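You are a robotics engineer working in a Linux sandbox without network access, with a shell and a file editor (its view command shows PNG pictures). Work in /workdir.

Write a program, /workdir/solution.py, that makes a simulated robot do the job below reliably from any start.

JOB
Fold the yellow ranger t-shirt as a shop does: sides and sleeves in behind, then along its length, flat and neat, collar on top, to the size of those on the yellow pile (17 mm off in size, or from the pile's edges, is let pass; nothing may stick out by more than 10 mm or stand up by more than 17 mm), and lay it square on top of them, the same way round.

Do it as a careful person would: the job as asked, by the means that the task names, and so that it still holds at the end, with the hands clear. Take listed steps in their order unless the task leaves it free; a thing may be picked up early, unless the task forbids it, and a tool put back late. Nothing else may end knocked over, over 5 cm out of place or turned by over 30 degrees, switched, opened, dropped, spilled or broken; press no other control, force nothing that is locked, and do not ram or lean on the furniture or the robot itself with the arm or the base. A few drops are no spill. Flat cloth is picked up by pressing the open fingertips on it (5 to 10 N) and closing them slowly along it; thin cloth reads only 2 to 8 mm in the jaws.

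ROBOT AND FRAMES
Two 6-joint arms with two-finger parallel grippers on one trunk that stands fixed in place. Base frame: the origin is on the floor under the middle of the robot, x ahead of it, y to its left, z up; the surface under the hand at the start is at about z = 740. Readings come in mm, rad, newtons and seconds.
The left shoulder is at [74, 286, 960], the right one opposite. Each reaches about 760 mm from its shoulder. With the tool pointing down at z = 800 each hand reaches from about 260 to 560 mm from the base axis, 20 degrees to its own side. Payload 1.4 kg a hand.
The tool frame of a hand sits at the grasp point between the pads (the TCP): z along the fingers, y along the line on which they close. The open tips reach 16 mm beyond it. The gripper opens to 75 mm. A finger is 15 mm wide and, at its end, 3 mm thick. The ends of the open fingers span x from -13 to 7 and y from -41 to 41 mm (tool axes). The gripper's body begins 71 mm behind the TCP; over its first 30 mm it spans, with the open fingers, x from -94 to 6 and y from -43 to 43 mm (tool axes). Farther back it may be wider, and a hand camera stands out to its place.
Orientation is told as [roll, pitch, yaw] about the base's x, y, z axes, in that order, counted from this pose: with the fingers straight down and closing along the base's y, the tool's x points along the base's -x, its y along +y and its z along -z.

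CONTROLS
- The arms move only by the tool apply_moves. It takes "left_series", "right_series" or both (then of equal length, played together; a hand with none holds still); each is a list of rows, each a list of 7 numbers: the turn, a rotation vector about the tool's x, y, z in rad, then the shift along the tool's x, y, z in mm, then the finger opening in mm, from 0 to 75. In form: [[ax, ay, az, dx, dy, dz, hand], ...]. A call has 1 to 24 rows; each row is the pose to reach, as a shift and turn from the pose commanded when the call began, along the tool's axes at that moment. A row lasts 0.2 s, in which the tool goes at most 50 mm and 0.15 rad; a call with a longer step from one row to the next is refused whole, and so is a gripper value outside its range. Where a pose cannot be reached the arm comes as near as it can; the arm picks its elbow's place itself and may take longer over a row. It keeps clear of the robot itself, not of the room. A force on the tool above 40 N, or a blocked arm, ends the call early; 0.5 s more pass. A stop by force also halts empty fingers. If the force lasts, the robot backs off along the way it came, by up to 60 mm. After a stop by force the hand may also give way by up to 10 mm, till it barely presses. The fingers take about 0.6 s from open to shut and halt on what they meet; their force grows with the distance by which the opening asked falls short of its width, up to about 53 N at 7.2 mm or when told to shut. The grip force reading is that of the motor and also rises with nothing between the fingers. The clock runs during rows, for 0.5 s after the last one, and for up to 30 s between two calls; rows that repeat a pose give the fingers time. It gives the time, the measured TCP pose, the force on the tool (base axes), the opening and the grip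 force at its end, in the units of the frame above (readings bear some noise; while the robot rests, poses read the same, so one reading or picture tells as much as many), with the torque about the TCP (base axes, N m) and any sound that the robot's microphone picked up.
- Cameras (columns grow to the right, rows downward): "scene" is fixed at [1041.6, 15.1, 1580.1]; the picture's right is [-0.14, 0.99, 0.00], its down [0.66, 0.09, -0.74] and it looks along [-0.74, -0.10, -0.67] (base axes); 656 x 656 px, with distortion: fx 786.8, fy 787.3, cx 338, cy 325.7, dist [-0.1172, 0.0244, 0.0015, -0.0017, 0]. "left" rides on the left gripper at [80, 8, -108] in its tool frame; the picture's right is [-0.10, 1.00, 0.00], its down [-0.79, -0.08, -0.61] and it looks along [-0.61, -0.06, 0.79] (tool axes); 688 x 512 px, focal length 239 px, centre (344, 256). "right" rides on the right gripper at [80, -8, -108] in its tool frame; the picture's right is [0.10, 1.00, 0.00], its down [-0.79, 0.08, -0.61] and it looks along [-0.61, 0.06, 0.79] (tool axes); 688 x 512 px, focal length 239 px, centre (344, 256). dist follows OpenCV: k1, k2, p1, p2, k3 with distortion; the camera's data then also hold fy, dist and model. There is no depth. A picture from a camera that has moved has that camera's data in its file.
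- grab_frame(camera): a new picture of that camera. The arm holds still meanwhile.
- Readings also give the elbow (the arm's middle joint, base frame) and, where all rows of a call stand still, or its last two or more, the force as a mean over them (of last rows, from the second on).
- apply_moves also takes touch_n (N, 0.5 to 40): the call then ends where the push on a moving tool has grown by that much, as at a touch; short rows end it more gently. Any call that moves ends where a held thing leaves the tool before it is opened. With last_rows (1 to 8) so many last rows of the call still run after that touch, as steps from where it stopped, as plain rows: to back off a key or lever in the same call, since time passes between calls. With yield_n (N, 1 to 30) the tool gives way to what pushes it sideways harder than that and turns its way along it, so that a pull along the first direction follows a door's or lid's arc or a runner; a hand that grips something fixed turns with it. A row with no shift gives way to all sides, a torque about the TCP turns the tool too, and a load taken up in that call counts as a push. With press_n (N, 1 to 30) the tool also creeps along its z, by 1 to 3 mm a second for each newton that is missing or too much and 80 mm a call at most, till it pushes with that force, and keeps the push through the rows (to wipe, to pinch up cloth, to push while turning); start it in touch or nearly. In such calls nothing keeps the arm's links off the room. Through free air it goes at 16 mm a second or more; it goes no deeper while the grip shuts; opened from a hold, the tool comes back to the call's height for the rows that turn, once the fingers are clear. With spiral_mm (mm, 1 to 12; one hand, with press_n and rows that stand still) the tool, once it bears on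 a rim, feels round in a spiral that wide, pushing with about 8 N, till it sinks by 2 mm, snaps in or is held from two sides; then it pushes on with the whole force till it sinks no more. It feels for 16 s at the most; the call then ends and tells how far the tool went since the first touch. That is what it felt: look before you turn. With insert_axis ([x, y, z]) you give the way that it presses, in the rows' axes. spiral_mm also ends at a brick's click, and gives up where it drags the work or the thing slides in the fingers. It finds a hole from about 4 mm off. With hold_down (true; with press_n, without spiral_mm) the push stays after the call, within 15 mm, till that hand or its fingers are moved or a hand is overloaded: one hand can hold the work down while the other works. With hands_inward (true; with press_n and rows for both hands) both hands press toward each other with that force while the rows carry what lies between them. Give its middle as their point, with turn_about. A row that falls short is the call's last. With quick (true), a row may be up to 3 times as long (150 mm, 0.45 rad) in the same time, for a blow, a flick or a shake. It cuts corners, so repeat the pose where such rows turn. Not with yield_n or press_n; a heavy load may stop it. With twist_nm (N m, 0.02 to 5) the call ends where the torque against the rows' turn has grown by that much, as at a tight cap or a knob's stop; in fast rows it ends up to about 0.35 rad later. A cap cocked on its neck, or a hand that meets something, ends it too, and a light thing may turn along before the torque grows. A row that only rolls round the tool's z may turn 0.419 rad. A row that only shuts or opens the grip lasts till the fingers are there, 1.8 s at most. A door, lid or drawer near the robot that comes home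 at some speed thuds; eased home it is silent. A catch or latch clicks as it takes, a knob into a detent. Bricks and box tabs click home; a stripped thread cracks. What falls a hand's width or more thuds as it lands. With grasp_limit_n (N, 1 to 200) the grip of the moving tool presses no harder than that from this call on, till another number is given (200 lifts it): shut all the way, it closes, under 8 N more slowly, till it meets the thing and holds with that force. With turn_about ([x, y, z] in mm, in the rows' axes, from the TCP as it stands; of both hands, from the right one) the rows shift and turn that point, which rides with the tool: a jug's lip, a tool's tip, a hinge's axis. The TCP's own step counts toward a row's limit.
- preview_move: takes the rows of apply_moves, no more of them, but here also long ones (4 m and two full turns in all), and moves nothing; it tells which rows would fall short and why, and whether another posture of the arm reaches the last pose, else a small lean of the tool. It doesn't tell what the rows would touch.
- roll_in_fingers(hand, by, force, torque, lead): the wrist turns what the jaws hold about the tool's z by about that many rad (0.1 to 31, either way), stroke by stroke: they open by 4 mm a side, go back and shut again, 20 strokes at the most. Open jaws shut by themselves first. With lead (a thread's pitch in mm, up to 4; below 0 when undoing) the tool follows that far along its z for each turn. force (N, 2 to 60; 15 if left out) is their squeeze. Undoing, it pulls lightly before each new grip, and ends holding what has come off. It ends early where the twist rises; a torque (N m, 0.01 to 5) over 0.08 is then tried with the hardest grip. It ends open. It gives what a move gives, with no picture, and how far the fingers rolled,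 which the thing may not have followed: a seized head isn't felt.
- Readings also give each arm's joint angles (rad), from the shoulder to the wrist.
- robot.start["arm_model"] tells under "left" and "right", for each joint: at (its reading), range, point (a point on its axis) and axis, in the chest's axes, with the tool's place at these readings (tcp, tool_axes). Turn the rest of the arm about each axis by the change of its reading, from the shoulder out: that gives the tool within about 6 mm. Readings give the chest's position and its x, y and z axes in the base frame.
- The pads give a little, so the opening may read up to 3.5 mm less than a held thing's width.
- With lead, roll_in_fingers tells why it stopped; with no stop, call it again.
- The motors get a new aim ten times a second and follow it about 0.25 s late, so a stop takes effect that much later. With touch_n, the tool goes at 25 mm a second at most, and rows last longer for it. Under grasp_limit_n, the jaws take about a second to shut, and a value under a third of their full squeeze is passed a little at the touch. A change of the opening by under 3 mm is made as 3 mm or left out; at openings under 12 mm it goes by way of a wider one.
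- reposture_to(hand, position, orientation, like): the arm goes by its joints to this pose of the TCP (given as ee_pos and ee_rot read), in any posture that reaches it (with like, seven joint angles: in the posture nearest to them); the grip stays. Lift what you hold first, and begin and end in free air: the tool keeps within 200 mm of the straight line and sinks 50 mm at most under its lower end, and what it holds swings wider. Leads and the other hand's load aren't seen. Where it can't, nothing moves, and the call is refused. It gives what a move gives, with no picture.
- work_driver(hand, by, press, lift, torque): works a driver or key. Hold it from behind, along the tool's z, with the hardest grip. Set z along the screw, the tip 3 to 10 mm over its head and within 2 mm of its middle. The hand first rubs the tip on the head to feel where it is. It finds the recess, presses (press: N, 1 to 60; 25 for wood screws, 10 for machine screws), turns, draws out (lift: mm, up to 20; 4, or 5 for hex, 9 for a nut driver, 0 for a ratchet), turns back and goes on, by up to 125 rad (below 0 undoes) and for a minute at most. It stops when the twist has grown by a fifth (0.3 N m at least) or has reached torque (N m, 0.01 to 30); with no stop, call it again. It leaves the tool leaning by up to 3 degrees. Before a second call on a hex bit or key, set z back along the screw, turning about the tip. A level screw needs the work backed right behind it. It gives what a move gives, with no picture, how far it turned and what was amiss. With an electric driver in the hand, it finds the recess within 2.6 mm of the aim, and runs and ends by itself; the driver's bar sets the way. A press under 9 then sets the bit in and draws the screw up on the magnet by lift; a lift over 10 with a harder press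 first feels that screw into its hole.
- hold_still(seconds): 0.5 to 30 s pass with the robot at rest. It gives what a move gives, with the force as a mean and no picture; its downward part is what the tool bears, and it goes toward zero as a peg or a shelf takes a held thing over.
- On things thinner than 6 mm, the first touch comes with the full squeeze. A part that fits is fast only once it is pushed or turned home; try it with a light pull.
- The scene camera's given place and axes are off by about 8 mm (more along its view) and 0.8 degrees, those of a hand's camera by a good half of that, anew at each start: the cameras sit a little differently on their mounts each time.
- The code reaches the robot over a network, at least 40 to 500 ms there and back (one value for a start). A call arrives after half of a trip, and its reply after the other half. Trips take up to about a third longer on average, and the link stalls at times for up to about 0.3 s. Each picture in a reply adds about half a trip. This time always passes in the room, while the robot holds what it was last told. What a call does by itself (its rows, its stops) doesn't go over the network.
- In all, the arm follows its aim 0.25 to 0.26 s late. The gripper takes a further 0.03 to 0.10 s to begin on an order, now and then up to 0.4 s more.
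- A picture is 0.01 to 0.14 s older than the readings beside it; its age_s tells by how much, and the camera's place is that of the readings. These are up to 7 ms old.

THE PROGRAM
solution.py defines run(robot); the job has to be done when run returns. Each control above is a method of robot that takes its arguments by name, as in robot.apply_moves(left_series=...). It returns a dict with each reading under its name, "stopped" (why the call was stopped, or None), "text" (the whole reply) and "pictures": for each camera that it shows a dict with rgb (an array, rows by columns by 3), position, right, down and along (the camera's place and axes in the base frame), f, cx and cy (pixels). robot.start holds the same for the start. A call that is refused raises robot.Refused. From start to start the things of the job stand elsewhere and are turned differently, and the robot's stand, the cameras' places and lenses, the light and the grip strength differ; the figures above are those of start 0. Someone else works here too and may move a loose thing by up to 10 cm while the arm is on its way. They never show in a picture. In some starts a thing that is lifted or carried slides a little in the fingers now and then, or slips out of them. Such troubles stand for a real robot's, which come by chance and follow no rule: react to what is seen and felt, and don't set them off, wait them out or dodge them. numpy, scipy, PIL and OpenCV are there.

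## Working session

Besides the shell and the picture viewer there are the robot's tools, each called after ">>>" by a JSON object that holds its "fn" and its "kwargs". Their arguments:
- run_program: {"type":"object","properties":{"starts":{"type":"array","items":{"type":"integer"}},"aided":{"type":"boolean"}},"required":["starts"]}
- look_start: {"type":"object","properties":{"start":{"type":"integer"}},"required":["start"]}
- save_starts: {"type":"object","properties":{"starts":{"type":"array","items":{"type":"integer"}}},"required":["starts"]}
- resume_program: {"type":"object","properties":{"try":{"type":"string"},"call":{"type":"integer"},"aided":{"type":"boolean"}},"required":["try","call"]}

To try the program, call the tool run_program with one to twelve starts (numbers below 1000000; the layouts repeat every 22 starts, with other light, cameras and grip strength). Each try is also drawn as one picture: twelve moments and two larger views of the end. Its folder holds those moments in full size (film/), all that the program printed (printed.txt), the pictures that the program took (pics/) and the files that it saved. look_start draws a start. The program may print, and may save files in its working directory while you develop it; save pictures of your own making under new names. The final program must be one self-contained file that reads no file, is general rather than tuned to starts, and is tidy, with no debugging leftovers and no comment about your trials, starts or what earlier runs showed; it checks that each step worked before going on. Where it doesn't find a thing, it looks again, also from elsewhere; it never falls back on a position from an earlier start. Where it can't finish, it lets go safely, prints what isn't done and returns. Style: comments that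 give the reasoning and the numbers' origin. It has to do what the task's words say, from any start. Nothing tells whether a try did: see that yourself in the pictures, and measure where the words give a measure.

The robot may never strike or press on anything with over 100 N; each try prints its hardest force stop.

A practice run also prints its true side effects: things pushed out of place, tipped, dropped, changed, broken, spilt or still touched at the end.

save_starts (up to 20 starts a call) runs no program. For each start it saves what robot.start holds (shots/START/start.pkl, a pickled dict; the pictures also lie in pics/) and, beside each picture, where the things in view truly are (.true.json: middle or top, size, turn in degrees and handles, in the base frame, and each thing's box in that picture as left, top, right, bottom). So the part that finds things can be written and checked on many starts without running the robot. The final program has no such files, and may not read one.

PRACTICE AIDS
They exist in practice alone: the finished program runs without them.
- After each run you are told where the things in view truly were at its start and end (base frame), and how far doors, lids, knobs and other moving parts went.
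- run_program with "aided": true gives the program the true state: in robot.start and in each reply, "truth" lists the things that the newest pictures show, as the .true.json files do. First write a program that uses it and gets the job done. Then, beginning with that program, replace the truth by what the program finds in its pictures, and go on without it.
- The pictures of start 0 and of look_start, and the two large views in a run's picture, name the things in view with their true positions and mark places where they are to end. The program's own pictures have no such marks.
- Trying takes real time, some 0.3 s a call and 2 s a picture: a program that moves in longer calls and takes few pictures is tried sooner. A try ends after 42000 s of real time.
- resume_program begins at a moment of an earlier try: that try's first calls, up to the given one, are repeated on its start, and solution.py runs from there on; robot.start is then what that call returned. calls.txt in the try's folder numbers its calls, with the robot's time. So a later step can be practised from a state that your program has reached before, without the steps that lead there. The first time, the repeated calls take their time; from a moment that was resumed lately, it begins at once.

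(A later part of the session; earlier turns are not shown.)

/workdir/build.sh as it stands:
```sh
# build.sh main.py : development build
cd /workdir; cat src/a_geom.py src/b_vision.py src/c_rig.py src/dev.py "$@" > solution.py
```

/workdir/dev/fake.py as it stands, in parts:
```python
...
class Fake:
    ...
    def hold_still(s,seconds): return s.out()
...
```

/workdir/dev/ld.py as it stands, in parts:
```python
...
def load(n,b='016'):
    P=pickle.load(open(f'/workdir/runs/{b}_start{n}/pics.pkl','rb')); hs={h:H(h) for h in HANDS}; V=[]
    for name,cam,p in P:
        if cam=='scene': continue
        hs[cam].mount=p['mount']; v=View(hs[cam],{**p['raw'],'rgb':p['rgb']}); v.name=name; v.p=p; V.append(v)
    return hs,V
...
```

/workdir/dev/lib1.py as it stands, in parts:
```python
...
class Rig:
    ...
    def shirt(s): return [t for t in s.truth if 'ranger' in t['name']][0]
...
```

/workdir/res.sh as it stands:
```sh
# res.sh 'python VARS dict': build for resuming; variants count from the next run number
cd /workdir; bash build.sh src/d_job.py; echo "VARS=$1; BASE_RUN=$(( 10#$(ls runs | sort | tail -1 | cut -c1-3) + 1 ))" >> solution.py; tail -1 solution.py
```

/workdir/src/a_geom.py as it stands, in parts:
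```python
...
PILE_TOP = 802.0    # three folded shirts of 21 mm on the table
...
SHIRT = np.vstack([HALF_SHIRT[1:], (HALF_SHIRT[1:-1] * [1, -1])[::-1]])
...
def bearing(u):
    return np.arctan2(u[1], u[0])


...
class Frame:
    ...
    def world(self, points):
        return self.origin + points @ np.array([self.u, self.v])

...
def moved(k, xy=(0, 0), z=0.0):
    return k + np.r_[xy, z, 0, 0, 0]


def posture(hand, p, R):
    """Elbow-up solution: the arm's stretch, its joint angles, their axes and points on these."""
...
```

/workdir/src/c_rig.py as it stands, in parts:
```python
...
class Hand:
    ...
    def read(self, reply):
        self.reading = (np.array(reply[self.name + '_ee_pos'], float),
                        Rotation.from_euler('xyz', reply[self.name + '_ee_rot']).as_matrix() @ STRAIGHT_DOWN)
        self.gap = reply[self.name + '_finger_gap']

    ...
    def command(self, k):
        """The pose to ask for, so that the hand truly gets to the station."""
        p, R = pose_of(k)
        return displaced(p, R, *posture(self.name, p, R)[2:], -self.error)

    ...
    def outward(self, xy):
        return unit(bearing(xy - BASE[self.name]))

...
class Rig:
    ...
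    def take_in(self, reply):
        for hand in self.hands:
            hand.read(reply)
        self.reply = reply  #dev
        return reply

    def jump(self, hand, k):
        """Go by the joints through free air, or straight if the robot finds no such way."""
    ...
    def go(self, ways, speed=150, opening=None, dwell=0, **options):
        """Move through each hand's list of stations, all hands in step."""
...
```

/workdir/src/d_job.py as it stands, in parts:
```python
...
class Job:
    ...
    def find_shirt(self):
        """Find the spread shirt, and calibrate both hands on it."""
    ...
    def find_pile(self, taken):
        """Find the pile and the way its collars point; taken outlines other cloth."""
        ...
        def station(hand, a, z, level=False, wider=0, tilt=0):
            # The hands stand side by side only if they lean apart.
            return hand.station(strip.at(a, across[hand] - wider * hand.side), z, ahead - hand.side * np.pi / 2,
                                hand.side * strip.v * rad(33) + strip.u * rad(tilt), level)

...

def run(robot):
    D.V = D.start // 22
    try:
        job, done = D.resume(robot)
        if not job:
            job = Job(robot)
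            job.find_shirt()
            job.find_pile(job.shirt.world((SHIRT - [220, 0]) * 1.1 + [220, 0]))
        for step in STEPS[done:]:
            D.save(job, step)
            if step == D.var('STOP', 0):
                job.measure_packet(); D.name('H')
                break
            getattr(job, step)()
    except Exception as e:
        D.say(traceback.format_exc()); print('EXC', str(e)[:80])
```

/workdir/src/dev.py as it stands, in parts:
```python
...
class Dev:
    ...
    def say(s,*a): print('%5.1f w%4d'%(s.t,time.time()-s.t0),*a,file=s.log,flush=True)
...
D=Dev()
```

```bash
cd /workdir; cat dev/lay.py dev/fake.py dev/reach2.py dev/e.py dev/sum.sh dev/lg.sh dev/tr.sh callno.sh; ls runs | tail -40; df -h /workdir | tail -1
```

```text
import json,numpy as np
L={}
for n in range(22):
    T={}
    for k in (n,n+22):
      for c in('scene','left','right'):
        try:
            for t in json.load(open(f'/workdir/shots/{k}/pics/000_{c}.true.json'))['things']: T[str(t['centre'])]=t
        except FileNotFoundError: pass
    P=[t for t in T.values() if 'folded' in t['name']]; t=[t for t in T.values() if 'ranger' in t['name']][0]
    oc=np.array(t['own_corners'])[:,:2]; hem=(oc[0]+oc[1])/2; u=np.array(t['neck'][:2])-hem
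    p=max(P,key=lambda t:t['centre'][2]) if P else None
    L[n]=(hem,np.arctan2(u[1],u[0]),p and np.array(p['centre'][:2]),p and np.radians(p['yaw']+90),[x['name'] for x in T.values() if 'shirt' not in x['name']])
if __name__=='__main__':
    for n,(h,th,pc,pt,o) in L.items(): print(n,h.round(),round(np.degrees(th)),pc,pt and round(np.degrees(pt)),o)
import sys,pickle,json,os,inspect,numpy as np,cv2,time
sys.path.insert(0,'/workdir/dev')
from lay import L
from scipy.spatial.transform import Rotation
# dry run: an ideal arm, cloth drawn where the program expects it
class Fake:
    class Refused(Exception): pass
    def __init__(s,M,n):
        s.M=M; s.start=pickle.load(open(f'/workdir/shots/{n}/start.pkl','rb')); s.lay=L[n]; s.r=dict(s.start); s.R0=M['STRAIGHT_DOWN']
        s.P={h:(np.array(s.r[h+'_ee_pos']),Rotation.from_euler('xyz',s.r[h+'_ee_rot']).as_matrix()@s.R0) for h in('left','right')}; s.mount={}
        for h,(p,R) in s.P.items(): c,A=M['camera_pose'](s.start['pictures'][h]); s.mount[h]=(R.T@(c-p),R.T@A)
    def out(s):
        for h,(p,R) in s.P.items(): s.r[h+'_ee_pos']=(p+[0,0,max(0,743-(p+R@s.M['TIPS'])[2])]).tolist(); s.r[h+'_ee_rot']=Rotation.from_matrix(R@s.R0).as_euler('xyz').tolist()
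        return dict(s.r)
    def reposture_to(s,hand,position,orientation,like): s.P[hand]=(np.array(position),Rotation.from_euler('xyz',orientation).as_matrix()@s.R0); s.r['t']+=1.5; s.r[hand+'_joint angles']=like; return s.out()
    def apply_moves(s,**kw):
        for h in('left','right'):
            rows=kw.get(h+'_series')
            if rows:
                a=np.array([[0]*7]+rows); assert len(rows)<=24; T=s.M['turn']
                assert np.linalg.norm(np.diff(a[:,3:6],axis=0),axis=1).max()<=50,'step'
                w=max(np.linalg.norm(s.M['turn_vector'](T(x[:3]).T@T(y[:3]))) for x,y in zip(a,a[1:])); assert w<=0.15,('turn',w)
                p,R=s.P[h]; s.P[h]=(p+R@a[-1,3:6],R@T(a[-1,:3])); n=len(rows); s.r[h+'_finger_gap']=max(4,rows[-1][6])
                if 'insert_axis' in kw and n==3: s.P[h]=(s.P[h][0]+30*R@kw['insert_axis'],s.P[h][1])
        s.r['t']+=n*.2+.8; return s.out()
    def hold_still(s,seconds): return s.out()
    def grab_frame(s,camera):
        M=s.M; F=M['Frame']
        if camera=='scene': return {'pictures':{'scene':s.start['pictures']['scene']}}
        st=inspect.stack(); names=[f.function for f in st]; job=[f.frame.f_locals['self'] for f in st if type(f.frame.f_locals.get('self')).__name__=='Job'][0]
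        p,R=s.P[camera]; c=p+R@s.mount[camera][0]; A=R@s.mount[camera][1]
        v,u=np.mgrid[:512:2,:688:2]; ray=np.stack([(u-344)/239,(v-256)/239,np.ones(u.shape)],-1)@A.T; im=np.full((256,344,3),(150,140,130),np.uint8)
        def draw(poly,z,col):
            xy=c[:2]+ray[...,:2]*((z-c[2])/np.minimum(ray[...,2],-1e-3))[...,None]; m=np.zeros((2400,2400),np.uint8); cv2.fillPoly(m,[np.round(poly+1200).astype(np.int32)],1)
            im[cv2.remap(m,(xy[...,0]+1200).astype(np.float32),(xy[...,1]+1200).astype(np.float32),cv2.INTER_NEAREST)>0]=col
        box=lambda a0,a1,w:np.array([(a0,w),(a1,w),(a1,-w),(a0,-w)],float); Y=(170,130,40); S=M['SHIRT']; placed=getattr(job,'placed',False)
        if 'fold_second_side' in names: sh=job.shirt.world(np.c_[S[:,0],np.maximum(S[:,1]*job.side,-96)*job.side])
        elif 'fold_in_half' in names and 'view' in names and s.r['left_finger_gap']<6: sh=job.shirt.world(box(112,332,94))
        elif 'swing_round' in names or 'fold_in_half' in names: sh=job.shirt.world(box(0,432,94))
        elif 'square_up' in names or 'trim' in names: sh=None; placed=True
        elif 'lay_on_pile' in names or 'measure_packet' in names: sh=job.shirt.world(box(0,215,94))
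        else: sh=F(s.lay[0],s.lay[1]).world(S)
        if not placed: draw(sh,743,Y)
        pile=F(s.lay[2],s.lay[3]) if s.lay[2] is not None else F((512,-476),0)
        for z in (750,765,780,792): draw(pile.world(box(-113,102,90)),z,Y)
        draw(pile.world(box(-60,0,40)),802,(50,110,45))
        return {'pictures':{camera:dict(rgb=cv2.resize(im,(688,512)),position=c,right=A[:,0],down=A[:,1],along=A[:,2],f=239.,cx=344.5,cy=256.5)}}
if __name__=='__main__':
    for n in sys.argv[1:]:
        d=f'/tmp/dry_start{n}'; os.makedirs(d,exist_ok=True); os.chdir(d); M={}; exec(open('/workdir/solution.py').read(),M)
        M['pickle']=type('P',(),{'dump':staticmethod(lambda *a:0)}); f=Fake(M,int(n)%22); M['run'](f)
        print('--',n,'t',round(f.r['t']),[l.strip()[:3]+l.strip()[11:].replace('PATH slack','') for l in open('log.txt') if 'PATH' in l or 'UNR' in l or 'OPT' in l or 'WAY' in l or 'LOOKOUT' in l])
import sys,pickle; sys.path.insert(0,'/workdir/dev')
from lay import L
G={}; exec(''.join(open('/workdir/src/%s.py'%f).read() for f in('a_geom','b_vision','c_rig')),G); globals().update({k:v for k,v in G.items() if not k.startswith('__')})
st=pickle.load(open('/workdir/shots/0/start.pkl','rb')); hand=Hand('right',st)
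def jaws(xy,z,d,roll,opening,lean,flip=0):
    k=np.r_[xy,z,d-np.pi/2+roll+flip*np.pi,unit(d)*lean]; y=pose_of(k)[1][:,1]; k[:3]+=y*np.sign(y[2])*opening/2; return k
for n,(_,_,pc,pt,_) in L.items():
    if pc is None: continue
    pile=Frame(pc-111*unit(pt),pt); out=[]
    for short,g in (((35,25),(38,-62)),((0,0),(38,-62)),((40,15),(38,-25))):
        pk=Frame(pile.at(*short),pt); ok={}
        for lean in (55,48,40):
            ok[lean]=[]
            for inward in range(-20,91,10):
                i=rad(inward); depth=min(g[0]/max(np.cos(i),1e-3),(93+g[1])/max(np.sin(i),1e-3)); 
                if depth>60: continue
                best=-9
                for roll in (0,15,-15):
                    ks=[jaws(pk.world(np.array(g)-s*unit(i)),z,pt+i,rad(roll),60,rad(lean)) for s,z in((depth+20,800),(depth+20,850),(0,805))]
                    best=max(best,min(min(hand.slack(k),hand.clearance(k)) for k in ks))
                if best>0: ok[lean].append(inward)
        out.append(' '.join('%d:%s'%(l,'%d..%d'%(v[0],v[-1]) if v else '-') for l,v in ok.items()).ljust(36))
    print(n,pc.astype(int),round(np.degrees(pt)),'|'.join(out))
import sys,glob,re; sys.path.insert(0,'/workdir/dev')
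from fr import *
# e.py cols res name batch[:start] ... : last view of that name in the frame of the pile's true final pose
cols,res,name=int(sys.argv[1]),float(sys.argv[2]),sys.argv[3]; ims=[]; R=[]
for a in sys.argv[4:]: R+=[a.split(':')] if ':' in a else [(a,d.split('start')[1]) for d in sorted(glob.glob(f'/workdir/runs/{a}_start*'))]
for b,s in R:
    P=pics(b,s); T=open(f'/workdir/runs/{b}_start{s}/log.txt').read()
    for nm in name.split(','):
        try: p=get(P,nm)
        except IndexError: continue
        if nm=='H': x,y,t=map(float,re.findall(r'packet \((-?\d+),(-?\d+) (\S+)\)',T)[-1]); th=np.radians(t); o=np.array([x,y])+110*np.array([np.cos(th),np.sin(th)]); z=755
        else: x,y,t=map(float,re.findall(r"pile \('\[(-?\d+),(-?\d+),\d+\]', (\S+)\)",T)[-1]); o,th,z=(x,y),np.radians(t),816
        im=inframe(p,o,th,z,(-145,145),(-125,125),res,1000)
        cv2.rectangle(im,(int((125-94.5)/res),int((145-114.5)/res)),(int((125+94.5)/res),int((145+114.5)/res)),(255,0,0),1)
        cv2.putText(im,f'{b} {s} {nm}',(3,12),0,0.45,(0,0,255),1); ims.append(im)
save(ims,cols)
b=$1; shift; for d in /workdir/runs/${b}_start*; do s=${d##*start}; echo -n "$s L$((s%22)): "; grep -h "after S\|packet (\|OPT\|PINCH\|WAY\|TOUCH\|REL\|placed \|stopped\|Failed:\|Error" $d/log.txt | grep -v "measure_placed |" | sed -E 's/^ *[0-9.]+ w *[0-9]+ //; s/PINCH (.).* op [0-9]+ gap /\1/; s/after S.*first/S/; s/ tip \[.*\]//; s/packet \(.* (.*)\)/\n  pk \1/; s/placed [a-z]* nose.* size/sz/; s/.*(stopped).{11}.*: (.{14}).*/\1 \2/; s/REL/\n  REL/; s/\.([] ])/\1/g; s/  +/ /g; s/\[ /[/g; s/pile moved/pm/' | tr '\n' ';' | sed 's/;;/\n  /g' ; echo; done
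# lg.sh run pattern n : compact log lines from the pattern on
grep -A$3 -m1 "$2" /workdir/runs/$1/log.txt | sed -E 's/^ *([0-9.]+) w *[0-9]+ /\1 /; s/run\/[a-z_]*//; s/[a-z_]*\/([a-z_]*) \|/\1/; s/ \((right|left) hand\): the force.*//; s/ cor .*//' | cut -c1-${4:-170}
grep -h "TRUE\|PROBE\|placed\|WAY\|packet\|PINCH\|Error\|Failed\|stopped\|VAR\|drawn\|edge" /workdir/runs/$1/log.txt | sed -E 's/^ *[0-9.]+ w *[0-9]+ //; s/ cor .* pile/ pile/; s/TRUE //; s/\[\[[0-9]+, .*\]\] //' | cut -c1-200
cd /workdir; for r in "$@"; do echo -n "$r: "; grep STATE runs/$r/log.txt | while read t a b c d; do n=$(awk -v t=$t '$2+0<=t+0.05{n=$1} END{print n}' runs/$r/calls.txt); echo -n "${d:-$c}=$n "; done; echo; done
026_start3872
026_start3903
026_start3917
026_start3953
026_start3963
026_start3989
026_start4016
026_start4043
026_start4054
026_start4078
027_start4092
027_start4093
027_start4099
027_start4111
027_start4116
027_start4125
027_start4129
027_start4134
027_start4136
027_start4142
027_start4145
027_start4146
028_start4158
028_start4165
028_start4182
028_start4199
028_start4211
028_start4213
028_start4228
028_start4244
028_start4246
028_start4261
028_start4274
028_start4282
029_start4290
029_start4305
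029_start4312
029_start4332
029_start4349
029_start4353
/dev/vda        252G  7.4G   74G  10% /
```

View /workdir/start0/pics/000_scene.png

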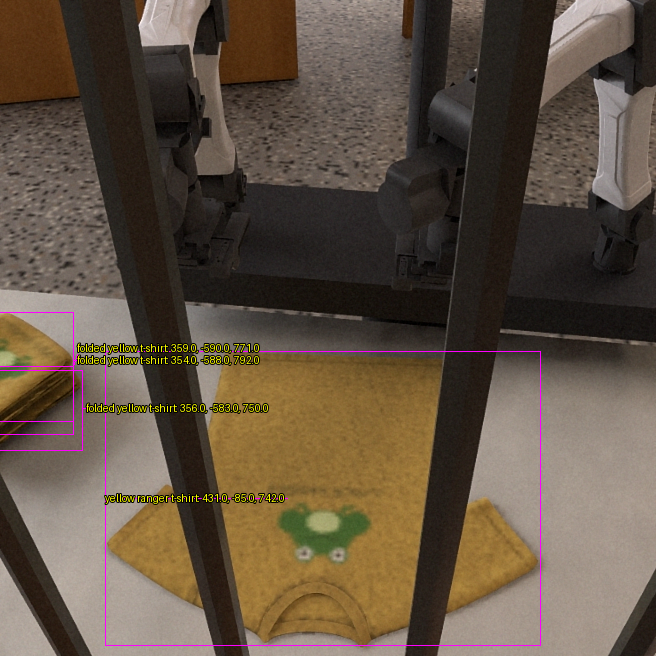

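```bash
cd /workdir; ls runs/029_start4332; head -c 600 runs/029_start4332/calls.txt; echo; for s in 4332 4305; do bash dev/lg.sh 029_start$s "PILE start" 40 150; echo; done; python3 - <<'E'
import pickle
s=pickle.load(open('/workdir/shots/0/start.pkl','rb')); print(s['arm_model']['right']); print(s['text'][:1500])
E
```

```text
calls.txt
film
film.png
log.txt
pics
pics.pkl
printed.txt
solution.py
1 1.4 s reposture_to
2 2.9 s reposture_to
3 3.3 s grab_frame
4 5.4 s reposture_to
5 7.2 s reposture_to
6 7.5 s grab_frame
7 9.7 s reposture_to
8 10.1 s grab_frame
9 11.6 s reposture_to
10 12.0 s grab_frame
11 13.5 s reposture_to
12 13.9 s grab_frame
13 15.8 s reposture_to
14 17.6 s reposture_to
15 18.0 s grab_frame
16 19.5 s reposture_to
17 19.9 s grab_frame
18 21.6 s reposture_to
19 22.0 s grab_frame
20 24.8 s reposture_to
21 26.6 s reposture_to
22 27.0 s grab_frame
23 27.6 s grab_frame
24 29.2 s reposture_to
25 30.5 s apply_moves
26 31.9 s apply_moves
27 33.0 s apply_moves
28 36.1 s apply_mo
26.6 PILE start (498,-554 -15.0) [([-4.0, 1.0], 2.0), ([7.0, -7.0], 3.0)]
26.6 VAR P (35, 60, 75)
29.2  | r 479,-556,842 e -5,2,-10 F 7,-5,0 g 75.0  
30.5  | r 482,-560,811 e -2,-2,-1 F 0,0,-1 g 75.0  
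31.9  | r 485,-561,799 e 1,-3,7 F 7,-4,3 g 75.0  
33.0  | r 486,-562,793 e 3,-4,28 F 8,-6,13 g 75.0  
36.1 <module>run r 488,-463,792 e 25,-35,27 F 4,-8,11 g 74.7  
37.8 <module>run r 485,-462,836 e -3,1,-16 F 2,-1,-3 g 75.0  
39.1  | r 427,-389,1053 e 2,1,7 F -1,0,0 g 75.0  
39.1 PILE drag0 (502,-461 -14.0) [([-3.0, 1.0], 1.0), ([7.0, -8.0], 2.0)]
41.7  | r 480,-463,839 e -8,2,-13 F 3,-1,-2 g 75.0  
42.9  | r 484,-466,807 e -4,-1,-5 F 7,-3,1 g 75.0  
44.4  | r 490,-468,798 e 1,-2,6 F 4,-2,2 g 75.0  
45.6  | r 494,-467,791 e 5,-2,28 F 6,-3,14 g 74.9  
48.7 <module>run r 507,-572,796 e -2,23,33 F 8,0,13 g 74.7  
50.3 <module>run r 514,-573,861 e 7,-1,5 F -10,6,-3 g 75.0  
51.8  | r 454,-514,1031 e -4,4,-3 F 5,-2,3 g 75.0  
51.8 PILE drag1 (516,-559 -14.0) [([-5.0, 2.0], 2.0), ([7.0, -7.0], 3.0)]
54.4  | r 493,-558,832 e -8,4,-20 F -7,4,-4 g 75.0  
55.7  | r 501,-563,814 e 0,-1,2 F -13,7,-1 g 75.0  
57.2  | r 504,-565,800 e 3,-3,8 F 0,0,1 g 75.0  
58.3  | r 505,-567,794 e 4,-5,29 F 8,-6,9 g 75.0  
61.4 <module>run r 503,-464,793 e 22,-32,27 F 5,-7,9 g 74.7  
63.1 <module>run r 499,-465,835 e -4,-1,-17 F -3,1,-2 g 75.0  
64.4  | r 448,-393,1052 e 5,1,6 F -5,2,-5 g 75.0  
64.4 PILE drag2 (512,-483 -14.0) [([-7.0, 22.0], 2.0), ([8.0, -6.0], 3.0)]
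64.4 PUSH 78.0 25
67.1  | r 521,-348,833 e -4,1,-10 F -6,-2,-2 g 75.0  
68.8 <module>run r 529,-346,757 e 3,3,6 F -5,-1,3 g 75.0  
72.3 <module>run r 492,-489,741 e -2,6,-10 F 5,0,-2 g 75.0  
74.0 <module>run r 497,-467,840 e -3,-1,-13 F 1,0,-3 g 75.0  
75.4  | r 445,-513,1038 e 2,-3,1 F 5,-2,4 g 75.0  
75.4 PILE push (494,-586 -14.0) [([-5.0, 18.0], -1.0), ([8.0, -6.0], 2.0)]

20.1 PILE start (393,-612 18.0) [([-6.0, -4.0], 1.0), ([5.0, -7.0], 2.0)]
20.1 VAR P (15, 60, 75)
21.7  | r 375,-622,844 e -5,2,-8 F -3,3,-1 g 75.1  
22.8  | r 379,-626,817 e -1,-3,5 F 2,-3,2 g 75.1  
23.9  | r 380,-628,803 e 0,-4,11 F 0,-1,2 g 75.1  
24.8  | r 380,-628,799 e 1,-5,12 F 2,-1,5 g 75.1  
27.6 <module>run r 372,-516,796 e 12,-22,9 F 4,-6,5 g 74.9  
28.8 <module>run r 369,-513,848 e -3,2,-8 F -1,0,-2 g 75.1  
29.8  | r 343,-436,1049 e 2,2,4 F -4,1,-2 g 75.1  
29.8 PILE drag0 (383,-504 18.0) [([-4.0, -4.0], 2.0), ([6.0, -7.0], 3.0)]
31.4  | r 371,-516,849 e 0,-1,-3 F 0,0,0 g 75.1  
32.4  | r 371,-518,819 e 0,-3,7 F 2,-2,2 g 75.1  
33.6  | r 371,-518,800 e 0,-3,8 F 1,-1,5 g 75.1  
34.4  | r 372,-518,797 e 1,-3,12 F 1,0,6 g 75.1  
37.3 <module>run r 389,-631,800 e -2,14,15 F -11,12,4 g 74.9  
38.5 <module>run r 397,-636,862 e 8,-5,3 F -11,10,-3 g 75.1  
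39.7  | r 377,-564,1039 e -1,2,-1 F 5,-2,3 g 75.1  
39.7 PILE drag1 (392,-612 31.0) [([-1.0, -0.0], 1.0), ([6.0, -5.0], 2.0)]
41.1  | r 378,-617,845 e -4,2,-7 F 3,-3,0 g 75.1  
42.1  | r 381,-620,814 e -1,-1,2 F 2,-2,2 g 75.1  
43.3  | r 383,-622,802 e 1,-3,10 F 2,-1,3 g 75.1  
44.2  | r 382,-623,799 e 0,-4,12 F -4,3,3 g 75.1  
47.0 <module>run r 374,-513,796 e 12,-24,10 F 2,-7,4 g 74.9  
48.2 <module>run r 371,-513,849 e -3,0,-7 F 0,0,-3 g 75.1  
49.3  | r 344,-432,1047 e 2,2,2 F -1,0,1 g 75.1  
49.3 PILE drag2 (382,-506 31.0) [([-1.0, 1.0], 1.0), ([7.0, -4.0], 2.0)]
49.3 PUSH -58.00000000000001 45
51.3  | r 309,-410,842 e 1,0,-1 F 4,-1,1 g 75.1  
52.7 <module>run r 315,-410,752 e 7,0,1 F 1,0,3 g 75.1  
55.9 <module>run r 389,-535,755 e 2,2,4 F -5,4,4 g 75.1  
57.3 <module>run r 369,-510,845 e -3,2,-8 F 2,-3,-4 g 75.1  
59.1  | r 418,-538,1039 e 0,-2,1 F -7,2,-5 g 75.1  
59.1 PILE push (449,-595 32.0) [([-1.0, -3.0], 0.0), ([7.0, -8.0], 1.0)]

{'at': [0.18361, 0.09948, 0.0, 1.62246, 1.39958, 1.5591, 0.18256], 'range': [[-2.58309, 3.01942], [-1.53589, 2.05949], [0.0, 0.0], [0.03491, 3.05433], [-1.53589, 1.53589], [0.03491, 3.10669], [-2.05949, 2.05949]], 'point': [[60.0, -300.0, -40.9], [79.7, -296.3, 0.0], [79.7, -296.3, 0.0], [105.5, -291.5, 262.7], [352.5, -245.6, 285.1], [392.8, -238.2, 211.9], [354.5, -244.9, 175.8]], 'axis': [[0.0, 0.0, 1.0], [-0.1826, 0.9832, 0.0], [0.0, 0.0, 0.0], [-0.1826, 0.9832, 0.0], [-0.1826, 0.9832, 0.0], [-0.983, -0.1826, -0.02], [0.0175, 0.0151, -0.9997]], 'slides': [False, False, False, False, False, False, False], 'tcp': [312.8, -242.9, 44.1], 'tool_axes': [[-0.9998, -0.0011, -0.0175], [-0.0014, 0.9999, 0.0151], [0.0175, 0.0151, -0.9997]]}
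t: 0.0
left_ee_pos: [266.9, 52.2, 952.7]
left_ee_rot: [0.023, 0.005, -0.005]
left_wrist_force: [0.0, 0.9, -0.1]
left_torque: [0.01, -0.03, -0.01]
left_finger_gap: 75.1
left_gripper_force: 0.1
left_joint angles: [0.785, 0.33, 0.0, 1.548, 1.283, 1.583, 0.78]
left_elbow: [135.0, 225.1, 1209.9]
right_ee_pos: [312.7, -243.1, 1004.3]
right_ee_rot: [0.016, -0.018, 0.0]
right_wrist_force: [-0.1, -0.2, 0.5]
right_torque: [-0.01, -0.02, 0.02]
right_finger_gap: 75.1
right_gripper_force: 0.1
right_joint angles: [0.183, 0.099, 0.0, 1.623, 1.4, 1.559, 0.183]
right_elbow: [105.1, -292.1, 1223.0]
chest position: [-0.1, -0.0, 960.1]
chest axes: [[1.0, -0.0004, 0.0], [0.0004, 1.0, 0.0], [0.0, 0.0, 1.0]]
```

View /workdir/runs/029_start4332/film.png

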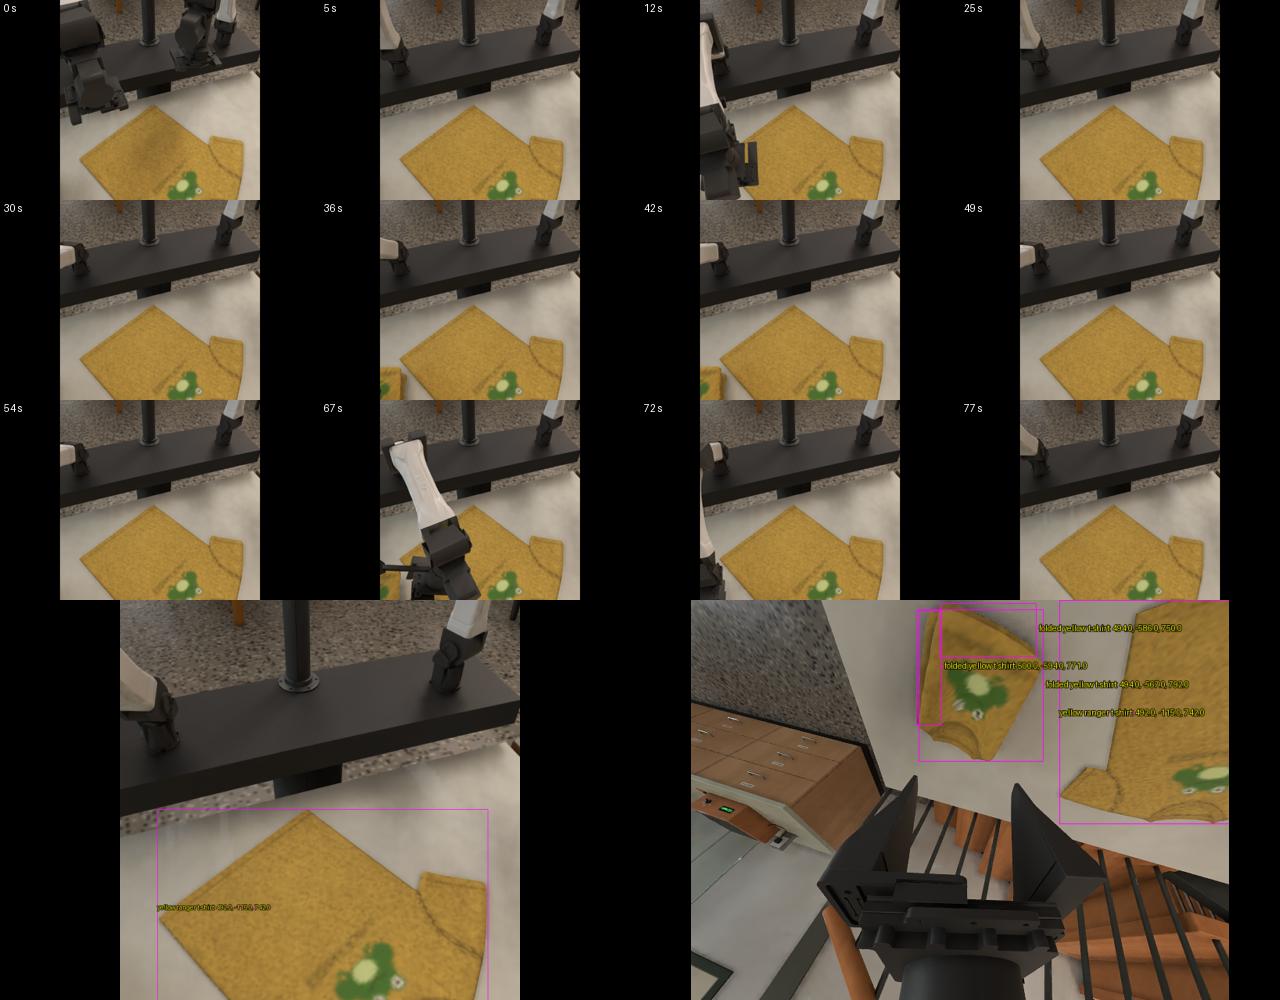

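```bash
cd /workdir; grep -h "PILE\|VAR\|PUSH" runs/029_*/log.txt | cut -c12-; cat dev/fr.py; python3 dev/lay.py
```

```text
 PILE start (356,-583 -32.0) [([1.0, -5.0], 2.0), ([6.0, -4.0], 3.0)]
 VAR P (15, 60, 75)
 PILE drag0 (347,-478 -32.0) [([0.0, -6.0], 2.0), ([7.0, -5.0], 3.0)]
 PILE drag1 (360,-584 -20.0) [([-2.0, -3.0], 2.0), ([8.0, -7.0], 3.0)]
 PILE drag2 (348,-478 -20.0) [([-3.0, -3.0], 1.0), ([7.0, -7.0], 3.0)]
 PUSH 71.0 25
 PILE push (318,-593 -16.0) [([-1.0, -14.0], -4.0), ([8.0, -17.0], -3.0)]
 PILE start (393,-612 18.0) [([-6.0, -4.0], 1.0), ([5.0, -7.0], 2.0)]
 VAR P (15, 60, 75)
 PILE drag0 (383,-504 18.0) [([-4.0, -4.0], 2.0), ([6.0, -7.0], 3.0)]
 PILE drag1 (392,-612 31.0) [([-1.0, -0.0], 1.0), ([6.0, -5.0], 2.0)]
 PILE drag2 (382,-506 31.0) [([-1.0, 1.0], 1.0), ([7.0, -4.0], 2.0)]
 PUSH -58.00000000000001 45
 PILE push (449,-595 32.0) [([-1.0, -3.0], 0.0), ([7.0, -8.0], 1.0)]
 PILE start (357,-583 -32.0) [([0.0, -6.0], 2.0), ([6.0, -4.0], 3.0)]
 VAR P (35, 60, 75)
 PILE drag0 (375,-504 -32.0) [([1.0, -5.0], 1.0), ([7.0, -5.0], 3.0)]
 PILE drag1 (385,-592 -32.0) [([1.0, -5.0], 2.0), ([7.0, -5.0], 3.0)]
 PILE drag2 (398,-512 -32.0) [([1.0, -5.0], 2.0), ([6.0, -4.0], 3.0)]
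 PUSH 60.00000000000001 25
 PILE push (335,-625 -33.0) [([1.0, -4.0], 1.0), ([7.0, -4.0], 3.0)]
 PILE start (498,-554 -15.0) [([-4.0, 1.0], 2.0), ([7.0, -7.0], 3.0)]
 VAR P (35, 60, 75)
 PILE drag0 (502,-461 -14.0) [([-3.0, 1.0], 1.0), ([7.0, -8.0], 2.0)]
 PILE drag1 (516,-559 -14.0) [([-5.0, 2.0], 2.0), ([7.0, -7.0], 3.0)]
 PILE drag2 (512,-483 -14.0) [([-7.0, 22.0], 2.0), ([8.0, -6.0], 3.0)]
 PUSH 78.0 25
 PILE push (494,-586 -14.0) [([-5.0, 18.0], -1.0), ([8.0, -6.0], 2.0)]
 PILE start (393,-612 18.0) [([-6.0, -4.0], 1.0), ([5.0, -7.0], 2.0)]
 VAR P (35, 150, 30)
 PILE drag0 (398,-527 18.0) [([-5.0, -5.0], 1.0), ([6.0, -7.0], 2.0)]
 PILE drag1 (415,-615 17.0) [([-6.0, -6.0], 2.0), ([5.0, -7.0], 3.0)]
 PILE drag2 (418,-529 17.0) [([-5.0, -6.0], 2.0), ([5.0, -7.0], 3.0)]
 PUSH -71.0 45
 PILE push (467,-636 18.0) [([-3.0, -7.0], 1.0), ([7.0, -8.0], 2.0)]
 PILE start (503,-487 -33.0) [([-0.0, -5.0], 1.0), ([5.0, -5.0], 2.0)]
 VAR P (35, 150, 30)
 PILE drag0 (496,-388 -33.0) [([-0.0, -5.0], 2.0), ([6.0, -4.0], 3.0)]
 PILE drag1 (512,-489 -33.0) [([-0.0, -5.0], 1.0), ([6.0, -4.0], 2.0)]
 PILE drag2 (509,-394 -33.0) [([-0.0, -5.0], 2.0), ([6.0, -4.0], 3.0)]
 PUSH 58.99999999999999 25
 PILE push (442,-483 -36.0) [([1.0, -15.0], -2.0), ([8.0, -16.0], -1.0)]
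import sys,pickle,numpy as np,cv2
sys.path.insert(0,'/workdir/dev')
def cam(p):
    u,_,vt=np.linalg.svd(np.array([p['right'],p['down'],p['along']]).T); return np.array(p['position']),u@vt
def inframe(p,o,th,z,ar,br,res=1.0,step=50):
    a,b=np.meshgrid(np.arange(ar[1],ar[0],-res),np.arange(br[1],br[0],-res),indexing='ij'); u=np.array([np.cos(th),np.sin(th)])
    c,R=cam(p); Q=(np.stack([o[0]+a*u[0]-b*u[1],o[1]+a*u[1]+b*u[0],np.full_like(a,z)],-1)-c)@R; w=np.maximum(Q[...,2],1)
    im=cv2.remap(np.ascontiguousarray(p['rgb'][...,::-1]),(Q[...,0]/w*p['f']+p['cx']).astype(np.float32),(Q[...,1]/w*p['f']+p['cy']).astype(np.float32),cv2.INTER_CUBIC)
    for ga in range(-100,600,step):
        for gb in range(-300,301,step): cv2.drawMarker(im,(int((br[1]-gb)/res),int((ar[1]-ga)/res)),(255,0,0) if ga%100 else (0,0,255),cv2.MARKER_CROSS,5,1)
    return im
def pics(b,s): return pickle.load(open(f'/workdir/runs/{b}_start{s}/pics.pkl','rb'))
def get(P,n,c='right',i=-1): return [p for name,cc,p in P if name==n and cc==c][i]
def save(ims,cols,f='/workdir/dev/m.png'):
    H=max(i.shape[0] for i in ims); W=max(i.shape[1] for i in ims); rows=-(-len(ims)//cols); M=np.zeros((rows*H,cols*W,3),np.uint8)
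    for i,im in enumerate(ims): M[i//cols*H:i//cols*H+im.shape[0],i%cols*W:i%cols*W+im.shape[1]]=im
    cv2.imwrite(f,M)
0 [ 200. -104.] 5 [ 354. -588.] -30 []
1 [268. -91.] 12 [ 363. -487.] 29 []
2 [182. -16.] -6 [ 347. -488.] -25 []
3 [212.  91.] -8 [ 442. -307.] 18 []
4 [190. -96.] 1 [ 298. -412.] -2 []
5 [224.  20.] -12 [ 331. -508.] 15 []
6 [175.  -6.] 2 [ 380. -442.] -23 []
7 [ 295. -111.] 15 [ 412. -484.] -12 []
8 [262.  22.] 7 [ 352. -470.] 5 []
9 [267.  45.] -17 None None []
10 [312. -70.] -10 [ 392. -473.] -15 []
11 [289.  31.] 16 [ 376. -345.] -11 []
12 [198. 123.] -3 [ 441. -367.] -5 []
13 [269. -32.] 11 [ 450. -385.] -1 []
14 [310.  50.] 11 [ 400. -286.] 6 []
15 [ 186. -146.] 3 [ 389. -618.] 19 []
16 [252.  86.] 10 [ 401. -419.] -6 []
17 [222.  24.] -4 [ 420. -480.] 13 []
18 [220. -58.] 16 [ 343. -402.] 11 []
19 [310. -32.] -5 [ 500. -491.] -32 []
20 [ 283. -216.] 26 [ 494. -552.] -13 []
21 [183.  62.] 3 [ 362. -335.] -9 []
```

```bash
cd /workdir; python3 - <<'E'
s=open('src/d_job.py').read()
s=s[:s.index('def run(robot):')]+'''
def run(robot):
    D.V = D.start // 22; data = []
    try:
        job = Job(robot); rig = job.rig; hand = rig.right
        job.find_shirt()
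        job.find_pile(job.shirt.world((SHIRT - [220, 0]) * 1.1 + [220, 0]))
        def rec():
            r = rig.take_in(robot.hold_still(seconds=0.6)); data.append((hand.command(hand.key), hand.reading, r['right_wrist_force'], r['right_torque'], r['right_joint angles'])); pickle.dump(data, open('stiff.pkl', 'wb'))
        xy = job.pile.middle
        for yaw in (0, 1):
            yaw += bearing(hand.outward(xy))
            at = lambda xy, z: hand.station(xy, z, yaw, level=True)
            rig.jump(hand, at(xy, PILE_TOP + 50)); rec()
            for dx, dy, dz in ((0, 0, 0), (0, 0, -20), (0, 0, -40), (0, 0, -60), (25, 0, -60), (-25, 0, -60), (0, 25, -60), (0, -25, -60), (0, 0, -60), (0, 0, -40), (0, 0, -20), (0, 0, 0), (0, 0, 50)):
                rig.go({hand: [moved(at(xy, PILE_TOP), (dx, dy), dz)]}, speed=60); rec()
    except Exception as e:
        D.say(traceback.format_exc()); print('EXC', str(e)[:80])
'''
open('src/stiff_test.py','w').write(s)
E
bash build.sh src/stiff_test.py; python3 -c "print([22*198+l for l in (15,11)])"
```

```text
[4371, 4367]
```

>>> {"fn": "run_program", "kwargs": {"starts": [4371,4367], "aided": true}}

```text
start 4371: the program ran to its end; ended at 117 s after 78 calls; force stops 0; side effects: none; picture: runs/030_start4371/film.png
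truly, at the start (base frame, mm): yellow ranger t-shirt middle [418.0, -136.0, 742.0], its own corners (two of the hem, then the upper outer ends) [[179.0, 20.0, 742.0], [194.0, -313.0, 742.0], [544.0, -383.0, 743.0], [521.0, 121.0, 743.0]], the middle of its top edge [621.0, -127.0, 742.0], 100% lying open; folded yellow t-shirt middle [389.0, -618.0, 792.0], turned -71.0 degrees; folded yellow t-shirt middle [400.0, -617.0, 771.0], turned -70.0 degrees; folded yellow t-shirt middle [393.0, -612.0, 750.0], turned -72.0 degrees
truly, at the end (base frame, mm): yellow ranger t-shirt middle [418.0, -136.0, 742.0], its own corners (two of the hem, then the upper outer ends) [[179.0, 20.0, 742.0], [194.0, -313.0, 742.0], [544.0, -383.0, 743.0], [521.0, 121.0, 743.0]], the middle of its top edge [621.0, -127.0, 742.0], 100% lying open; folded yellow t-shirt middle [390.0, -619.0, 792.0], turned -70.0 degrees; folded yellow t-shirt middle [400.0, -617.0, 771.0], turned -69.0 degrees; folded yellow t-shirt middle [393.0, -612.0, 750.0], turned -72.0 degrees

start 4367: the program ran to its end; ended at 86 s after 78 calls; force stops 0; side effects: none; picture: runs/030_start4367/film.png
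truly, at the start (base frame, mm): yellow ranger t-shirt middle [512.0, 94.0, 742.0], its own corners (two of the hem, then the upper outer ends) [[244.0, 191.0, 742.0], [334.0, -129.0, 742.0], [691.0, -118.0, 743.0], [554.0, 368.0, 743.0]], the middle of its top edge [707.0, 149.0, 742.0], 100% lying open; folded yellow t-shirt middle [376.0, -345.0, 792.0], turned -101.0 degrees; folded yellow t-shirt middle [385.0, -357.0, 771.0], turned -100.0 degrees; folded yellow t-shirt middle [380.0, -349.0, 750.0], turned -102.0 degrees
truly, at the end (base frame, mm): yellow ranger t-shirt middle [512.0, 94.0, 742.0], its own corners (two of the hem, then the upper outer ends) [[244.0, 191.0, 742.0], [334.0, -129.0, 742.0], [691.0, -118.0, 743.0], [554.0, 368.0, 743.0]], the middle of its top edge [707.0, 149.0, 742.0], 100% lying open; folded yellow t-shirt middle [376.0, -346.0, 792.0], turned -101.0 degrees; folded yellow t-shirt middle [385.0, -357.0, 771.0], turned -100.0 degrees; folded yellow t-shirt middle [380.0, -349.0, 750.0], turned -102.0 degrees
```

```bash
cd /workdir; cat > dev/stiff.py <<'E'
import pickle,glob
G={}; exec(open('/workdir/src/a_geom.py').read(),G); globals().update({k:v for k,v in G.items() if not k.startswith('__')})
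np.set_printoptions(precision=2,suppress=True,linewidth=200)
X=[];Y=[]
for f in sorted(glob.glob('/workdir/runs/030*/stiff.pkl')):
    for (pc,Rc),(p,R),F,T,q in pickle.load(open(f,'rb')):
        _,qc,_,_=posture('right',pc,Rc); _,qr,ax,pts=posture('right',p,R)
        tau=(np.cross(ax,p-pts)@np.array(F))/1000+ax@np.array(T); dq=qr-qc
        X.append(dq);Y.append(tau); print((p-pc).round(),np.array(F),np.degrees(dq),tau)
X=np.array(X);Y=np.array(Y)
for j in range(6): k=np.polyfit(X[:,j],Y[:,j],1); print(j,k,np.std(Y[:,j]-np.polyval(k,X[:,j])))
E
python3 dev/stiff.py | sed -n '1,14p;29,42p;57,70p'
```

```text
[-0. -1.  0.] [1.6 0.2 1.3] [ 0.27  0.12 -0.23  0.32 -0.81 -0.35] [ 0.18 -0.45 -0.7  -0.25  0.01 -0.03]
[ 1. -2.  5.] [-0.1  1.1  1.5] [ 0.12 -0.66 -0.39  0.63 -0.62 -0.33] [ 0.36 -0.36 -0.12  0.17 -0.12  0.02]
[ 4. -1. 13.] [-0.6  0.5  6.6] [ 0.06 -1.76 -0.86  1.47 -0.26 -0.38] [ 0.13 -1.81 -0.81  0.49 -0.13  0.02]
[ 5. -1. 31.] [-0.7 -0.8 18.7] [ 0.1  -4.09 -2.11  5.05 -0.2  -0.35] [-0.27 -5.38 -2.84  1.01 -0.12 -0.06]
[ 4. -1. 48.] [-4.   1.1 29.4] [ 0.08 -6.55 -2.77  8.45 -0.21 -0.37] [ 0.19 -8.14 -3.36  2.19 -0.04 -0.01]
[-17.  -1.  50.] [-4.9 -1.2 28.6] [-0.28 -6.05 -2.13 12.06 -0.21 -0.78] [-0.55 -8.05 -2.79  2.71  0.06 -0.15]
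[25. -1. 45.] [ 2.3  2.6 31.8] [ 0.56 -6.14 -4.41  6.19 -0.22  0.23] [ 0.87 -9.5  -6.25  0.5  -0.15  0.13]
[  4. -22.  47.] [-4.4 -9.1 29.9] [-2.34 -6.51 -2.94  8.17 -2.08 -3.19] [-2.93 -8.37 -3.73  2.    0.64 -0.54]
[ 4. 20. 48.] [-1.4  8.2 29.7] [ 2.33 -6.44 -2.83  9.3   2.04  2.51] [ 2.43 -8.45 -3.86  2.   -0.32  0.45]
[ 4. -1. 48.] [ 1.1 -0.1 30.9] [ 0.02 -6.16 -3.47  9.34 -0.21  0.09] [ 0.03 -9.16 -5.33  1.29  0.28 -0.02]
[ 6. -1. 30.] [ 4.2  0.5 19.5] [-0.   -3.6  -2.73  5.52 -0.15  0.07] [ 0.37 -6.29 -4.68 -0.01  0.07  0.02]
[ 6. -2. 12.] [3.1 0.  7.6] [-0.06 -1.18 -1.66  1.97 -0.14  0.  ] [ 0.16 -2.68 -2.4  -0.37  0.11 -0.01]
[ 4. -1. -3.] [ 1.2 -0.1 -0.9] [-0.05  0.57 -0.19 -1.07 -0.15  0.02] [ 0.02 -0.02 -0.41 -0.44  0.04  0.  ]
[-2. -0. -6.] [ 0.5  0.7 -2.9] [-0.    0.79  0.57 -0.62 -0.24 -0.05] [ 0.21  0.72  0.31 -0.32 -0.12  0.06]
[-1. -1. -1.] [-1.9  2.4 -0.8] [-0.04 -0.16  0.5  -0.4  -0.38 -0.57] [ 0.14  0.59  0.9   0.67 -0.    0.01]
[ 0. -3. 10.] [-0.3  0.4  1.4] [-0.08 -0.92 -0.62  0.67 -0.41 -0.49] [ 0.04 -0.48 -0.11  0.22  0.04 -0.01]
[ 1. -5. 18.] [ 1.9 -0.6  5.5] [-0.11 -1.63 -1.34  1.81 -0.5  -0.46] [ 0.45 -2.56 -1.64 -0.19  0.05  0.01]
[ 1. -6. 35.] [ 5.2 -5.1 13.5] [-0.15 -2.94 -2.83  4.41 -0.77 -0.45] [ 0.16 -6.8  -4.97 -1.25  0.43 -0.09]
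[ 1. -6. 53.] [ 2.  -2.7 17.8] [-0.06 -5.16 -2.85  6.21 -0.95 -0.46] [-0.15 -7.98 -4.65 -0.09  0.33 -0.12]
[-21.  -5.  52.] [-10.4   4.   15.8] [-1.67 -5.46 -1.31  8.38 -0.96 -2.21] [-2.05 -5.36 -0.4   3.09  0.37 -0.32]
[23. -8. 54.] [ 5.9  1.5 18.6] [ 1.53 -5.58 -2.96  3.03 -0.44  1.3 ] [ 2.36 -8.27 -5.01 -0.3  -0.07  0.17]
[  2. -28.  54.] [-6.5 -0.8 17.5] [-1.77 -5.63 -2.82  2.86 -1.   -2.3 ] [-2.23 -6.92 -2.7   1.22  0.42 -0.34]
[ 0. 16. 53.] [-2.4  9.1 16.5] [ 1.47 -5.14 -1.96  8.84 -0.68  1.33] [ 1.95 -5.92 -1.06  2.72 -0.02  0.28]
[ 2. -7. 53.] [ 2.4 -1.5 19.4] [-0.12 -4.71 -3.63  6.73 -0.87 -0.35] [ 0.35 -8.63 -4.84  0.08  0.1  -0.04]
[ 1. -7. 35.] [ 0.7 -0.5 11.7] [-0.13 -3.17 -2.41  3.92 -0.8  -0.36] [ 0.08 -5.02 -2.62  0.3   0.27 -0.04]
[ 2. -6. 17.] [ 2.2 -1.7  6.1] [-0.   -1.86 -0.72  0.86 -0.86 -0.29] [ 0.22 -3.05 -2.16 -0.51  0.12 -0.04]
[-0. -4.  2.] [-2.7  2.7  0.6] [-0.02 -0.93  1.21 -1.48 -0.92 -0.2 ] [-0.1   0.18  0.89  0.84  0.1   0.05]
[-1. -3.  3.] [-4.2  3.7 -1.1] [ 0.02 -0.07 -0.48  0.16 -0.88 -0.22] [-0.24  0.88  1.53  1.22  0.17  0.  ]
0 [69.97  0.09] 0.254259421278803
1 [75.85 -0.19] 0.9865911839422872
2 [75.46 -0.08] 0.7139737369932512
3 [11.71 -0.13] 0.7065842023213635
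4 [-13.66   0.01] 0.14839491408879243
5 [9.22 0.01] 0.0773255064049055
```

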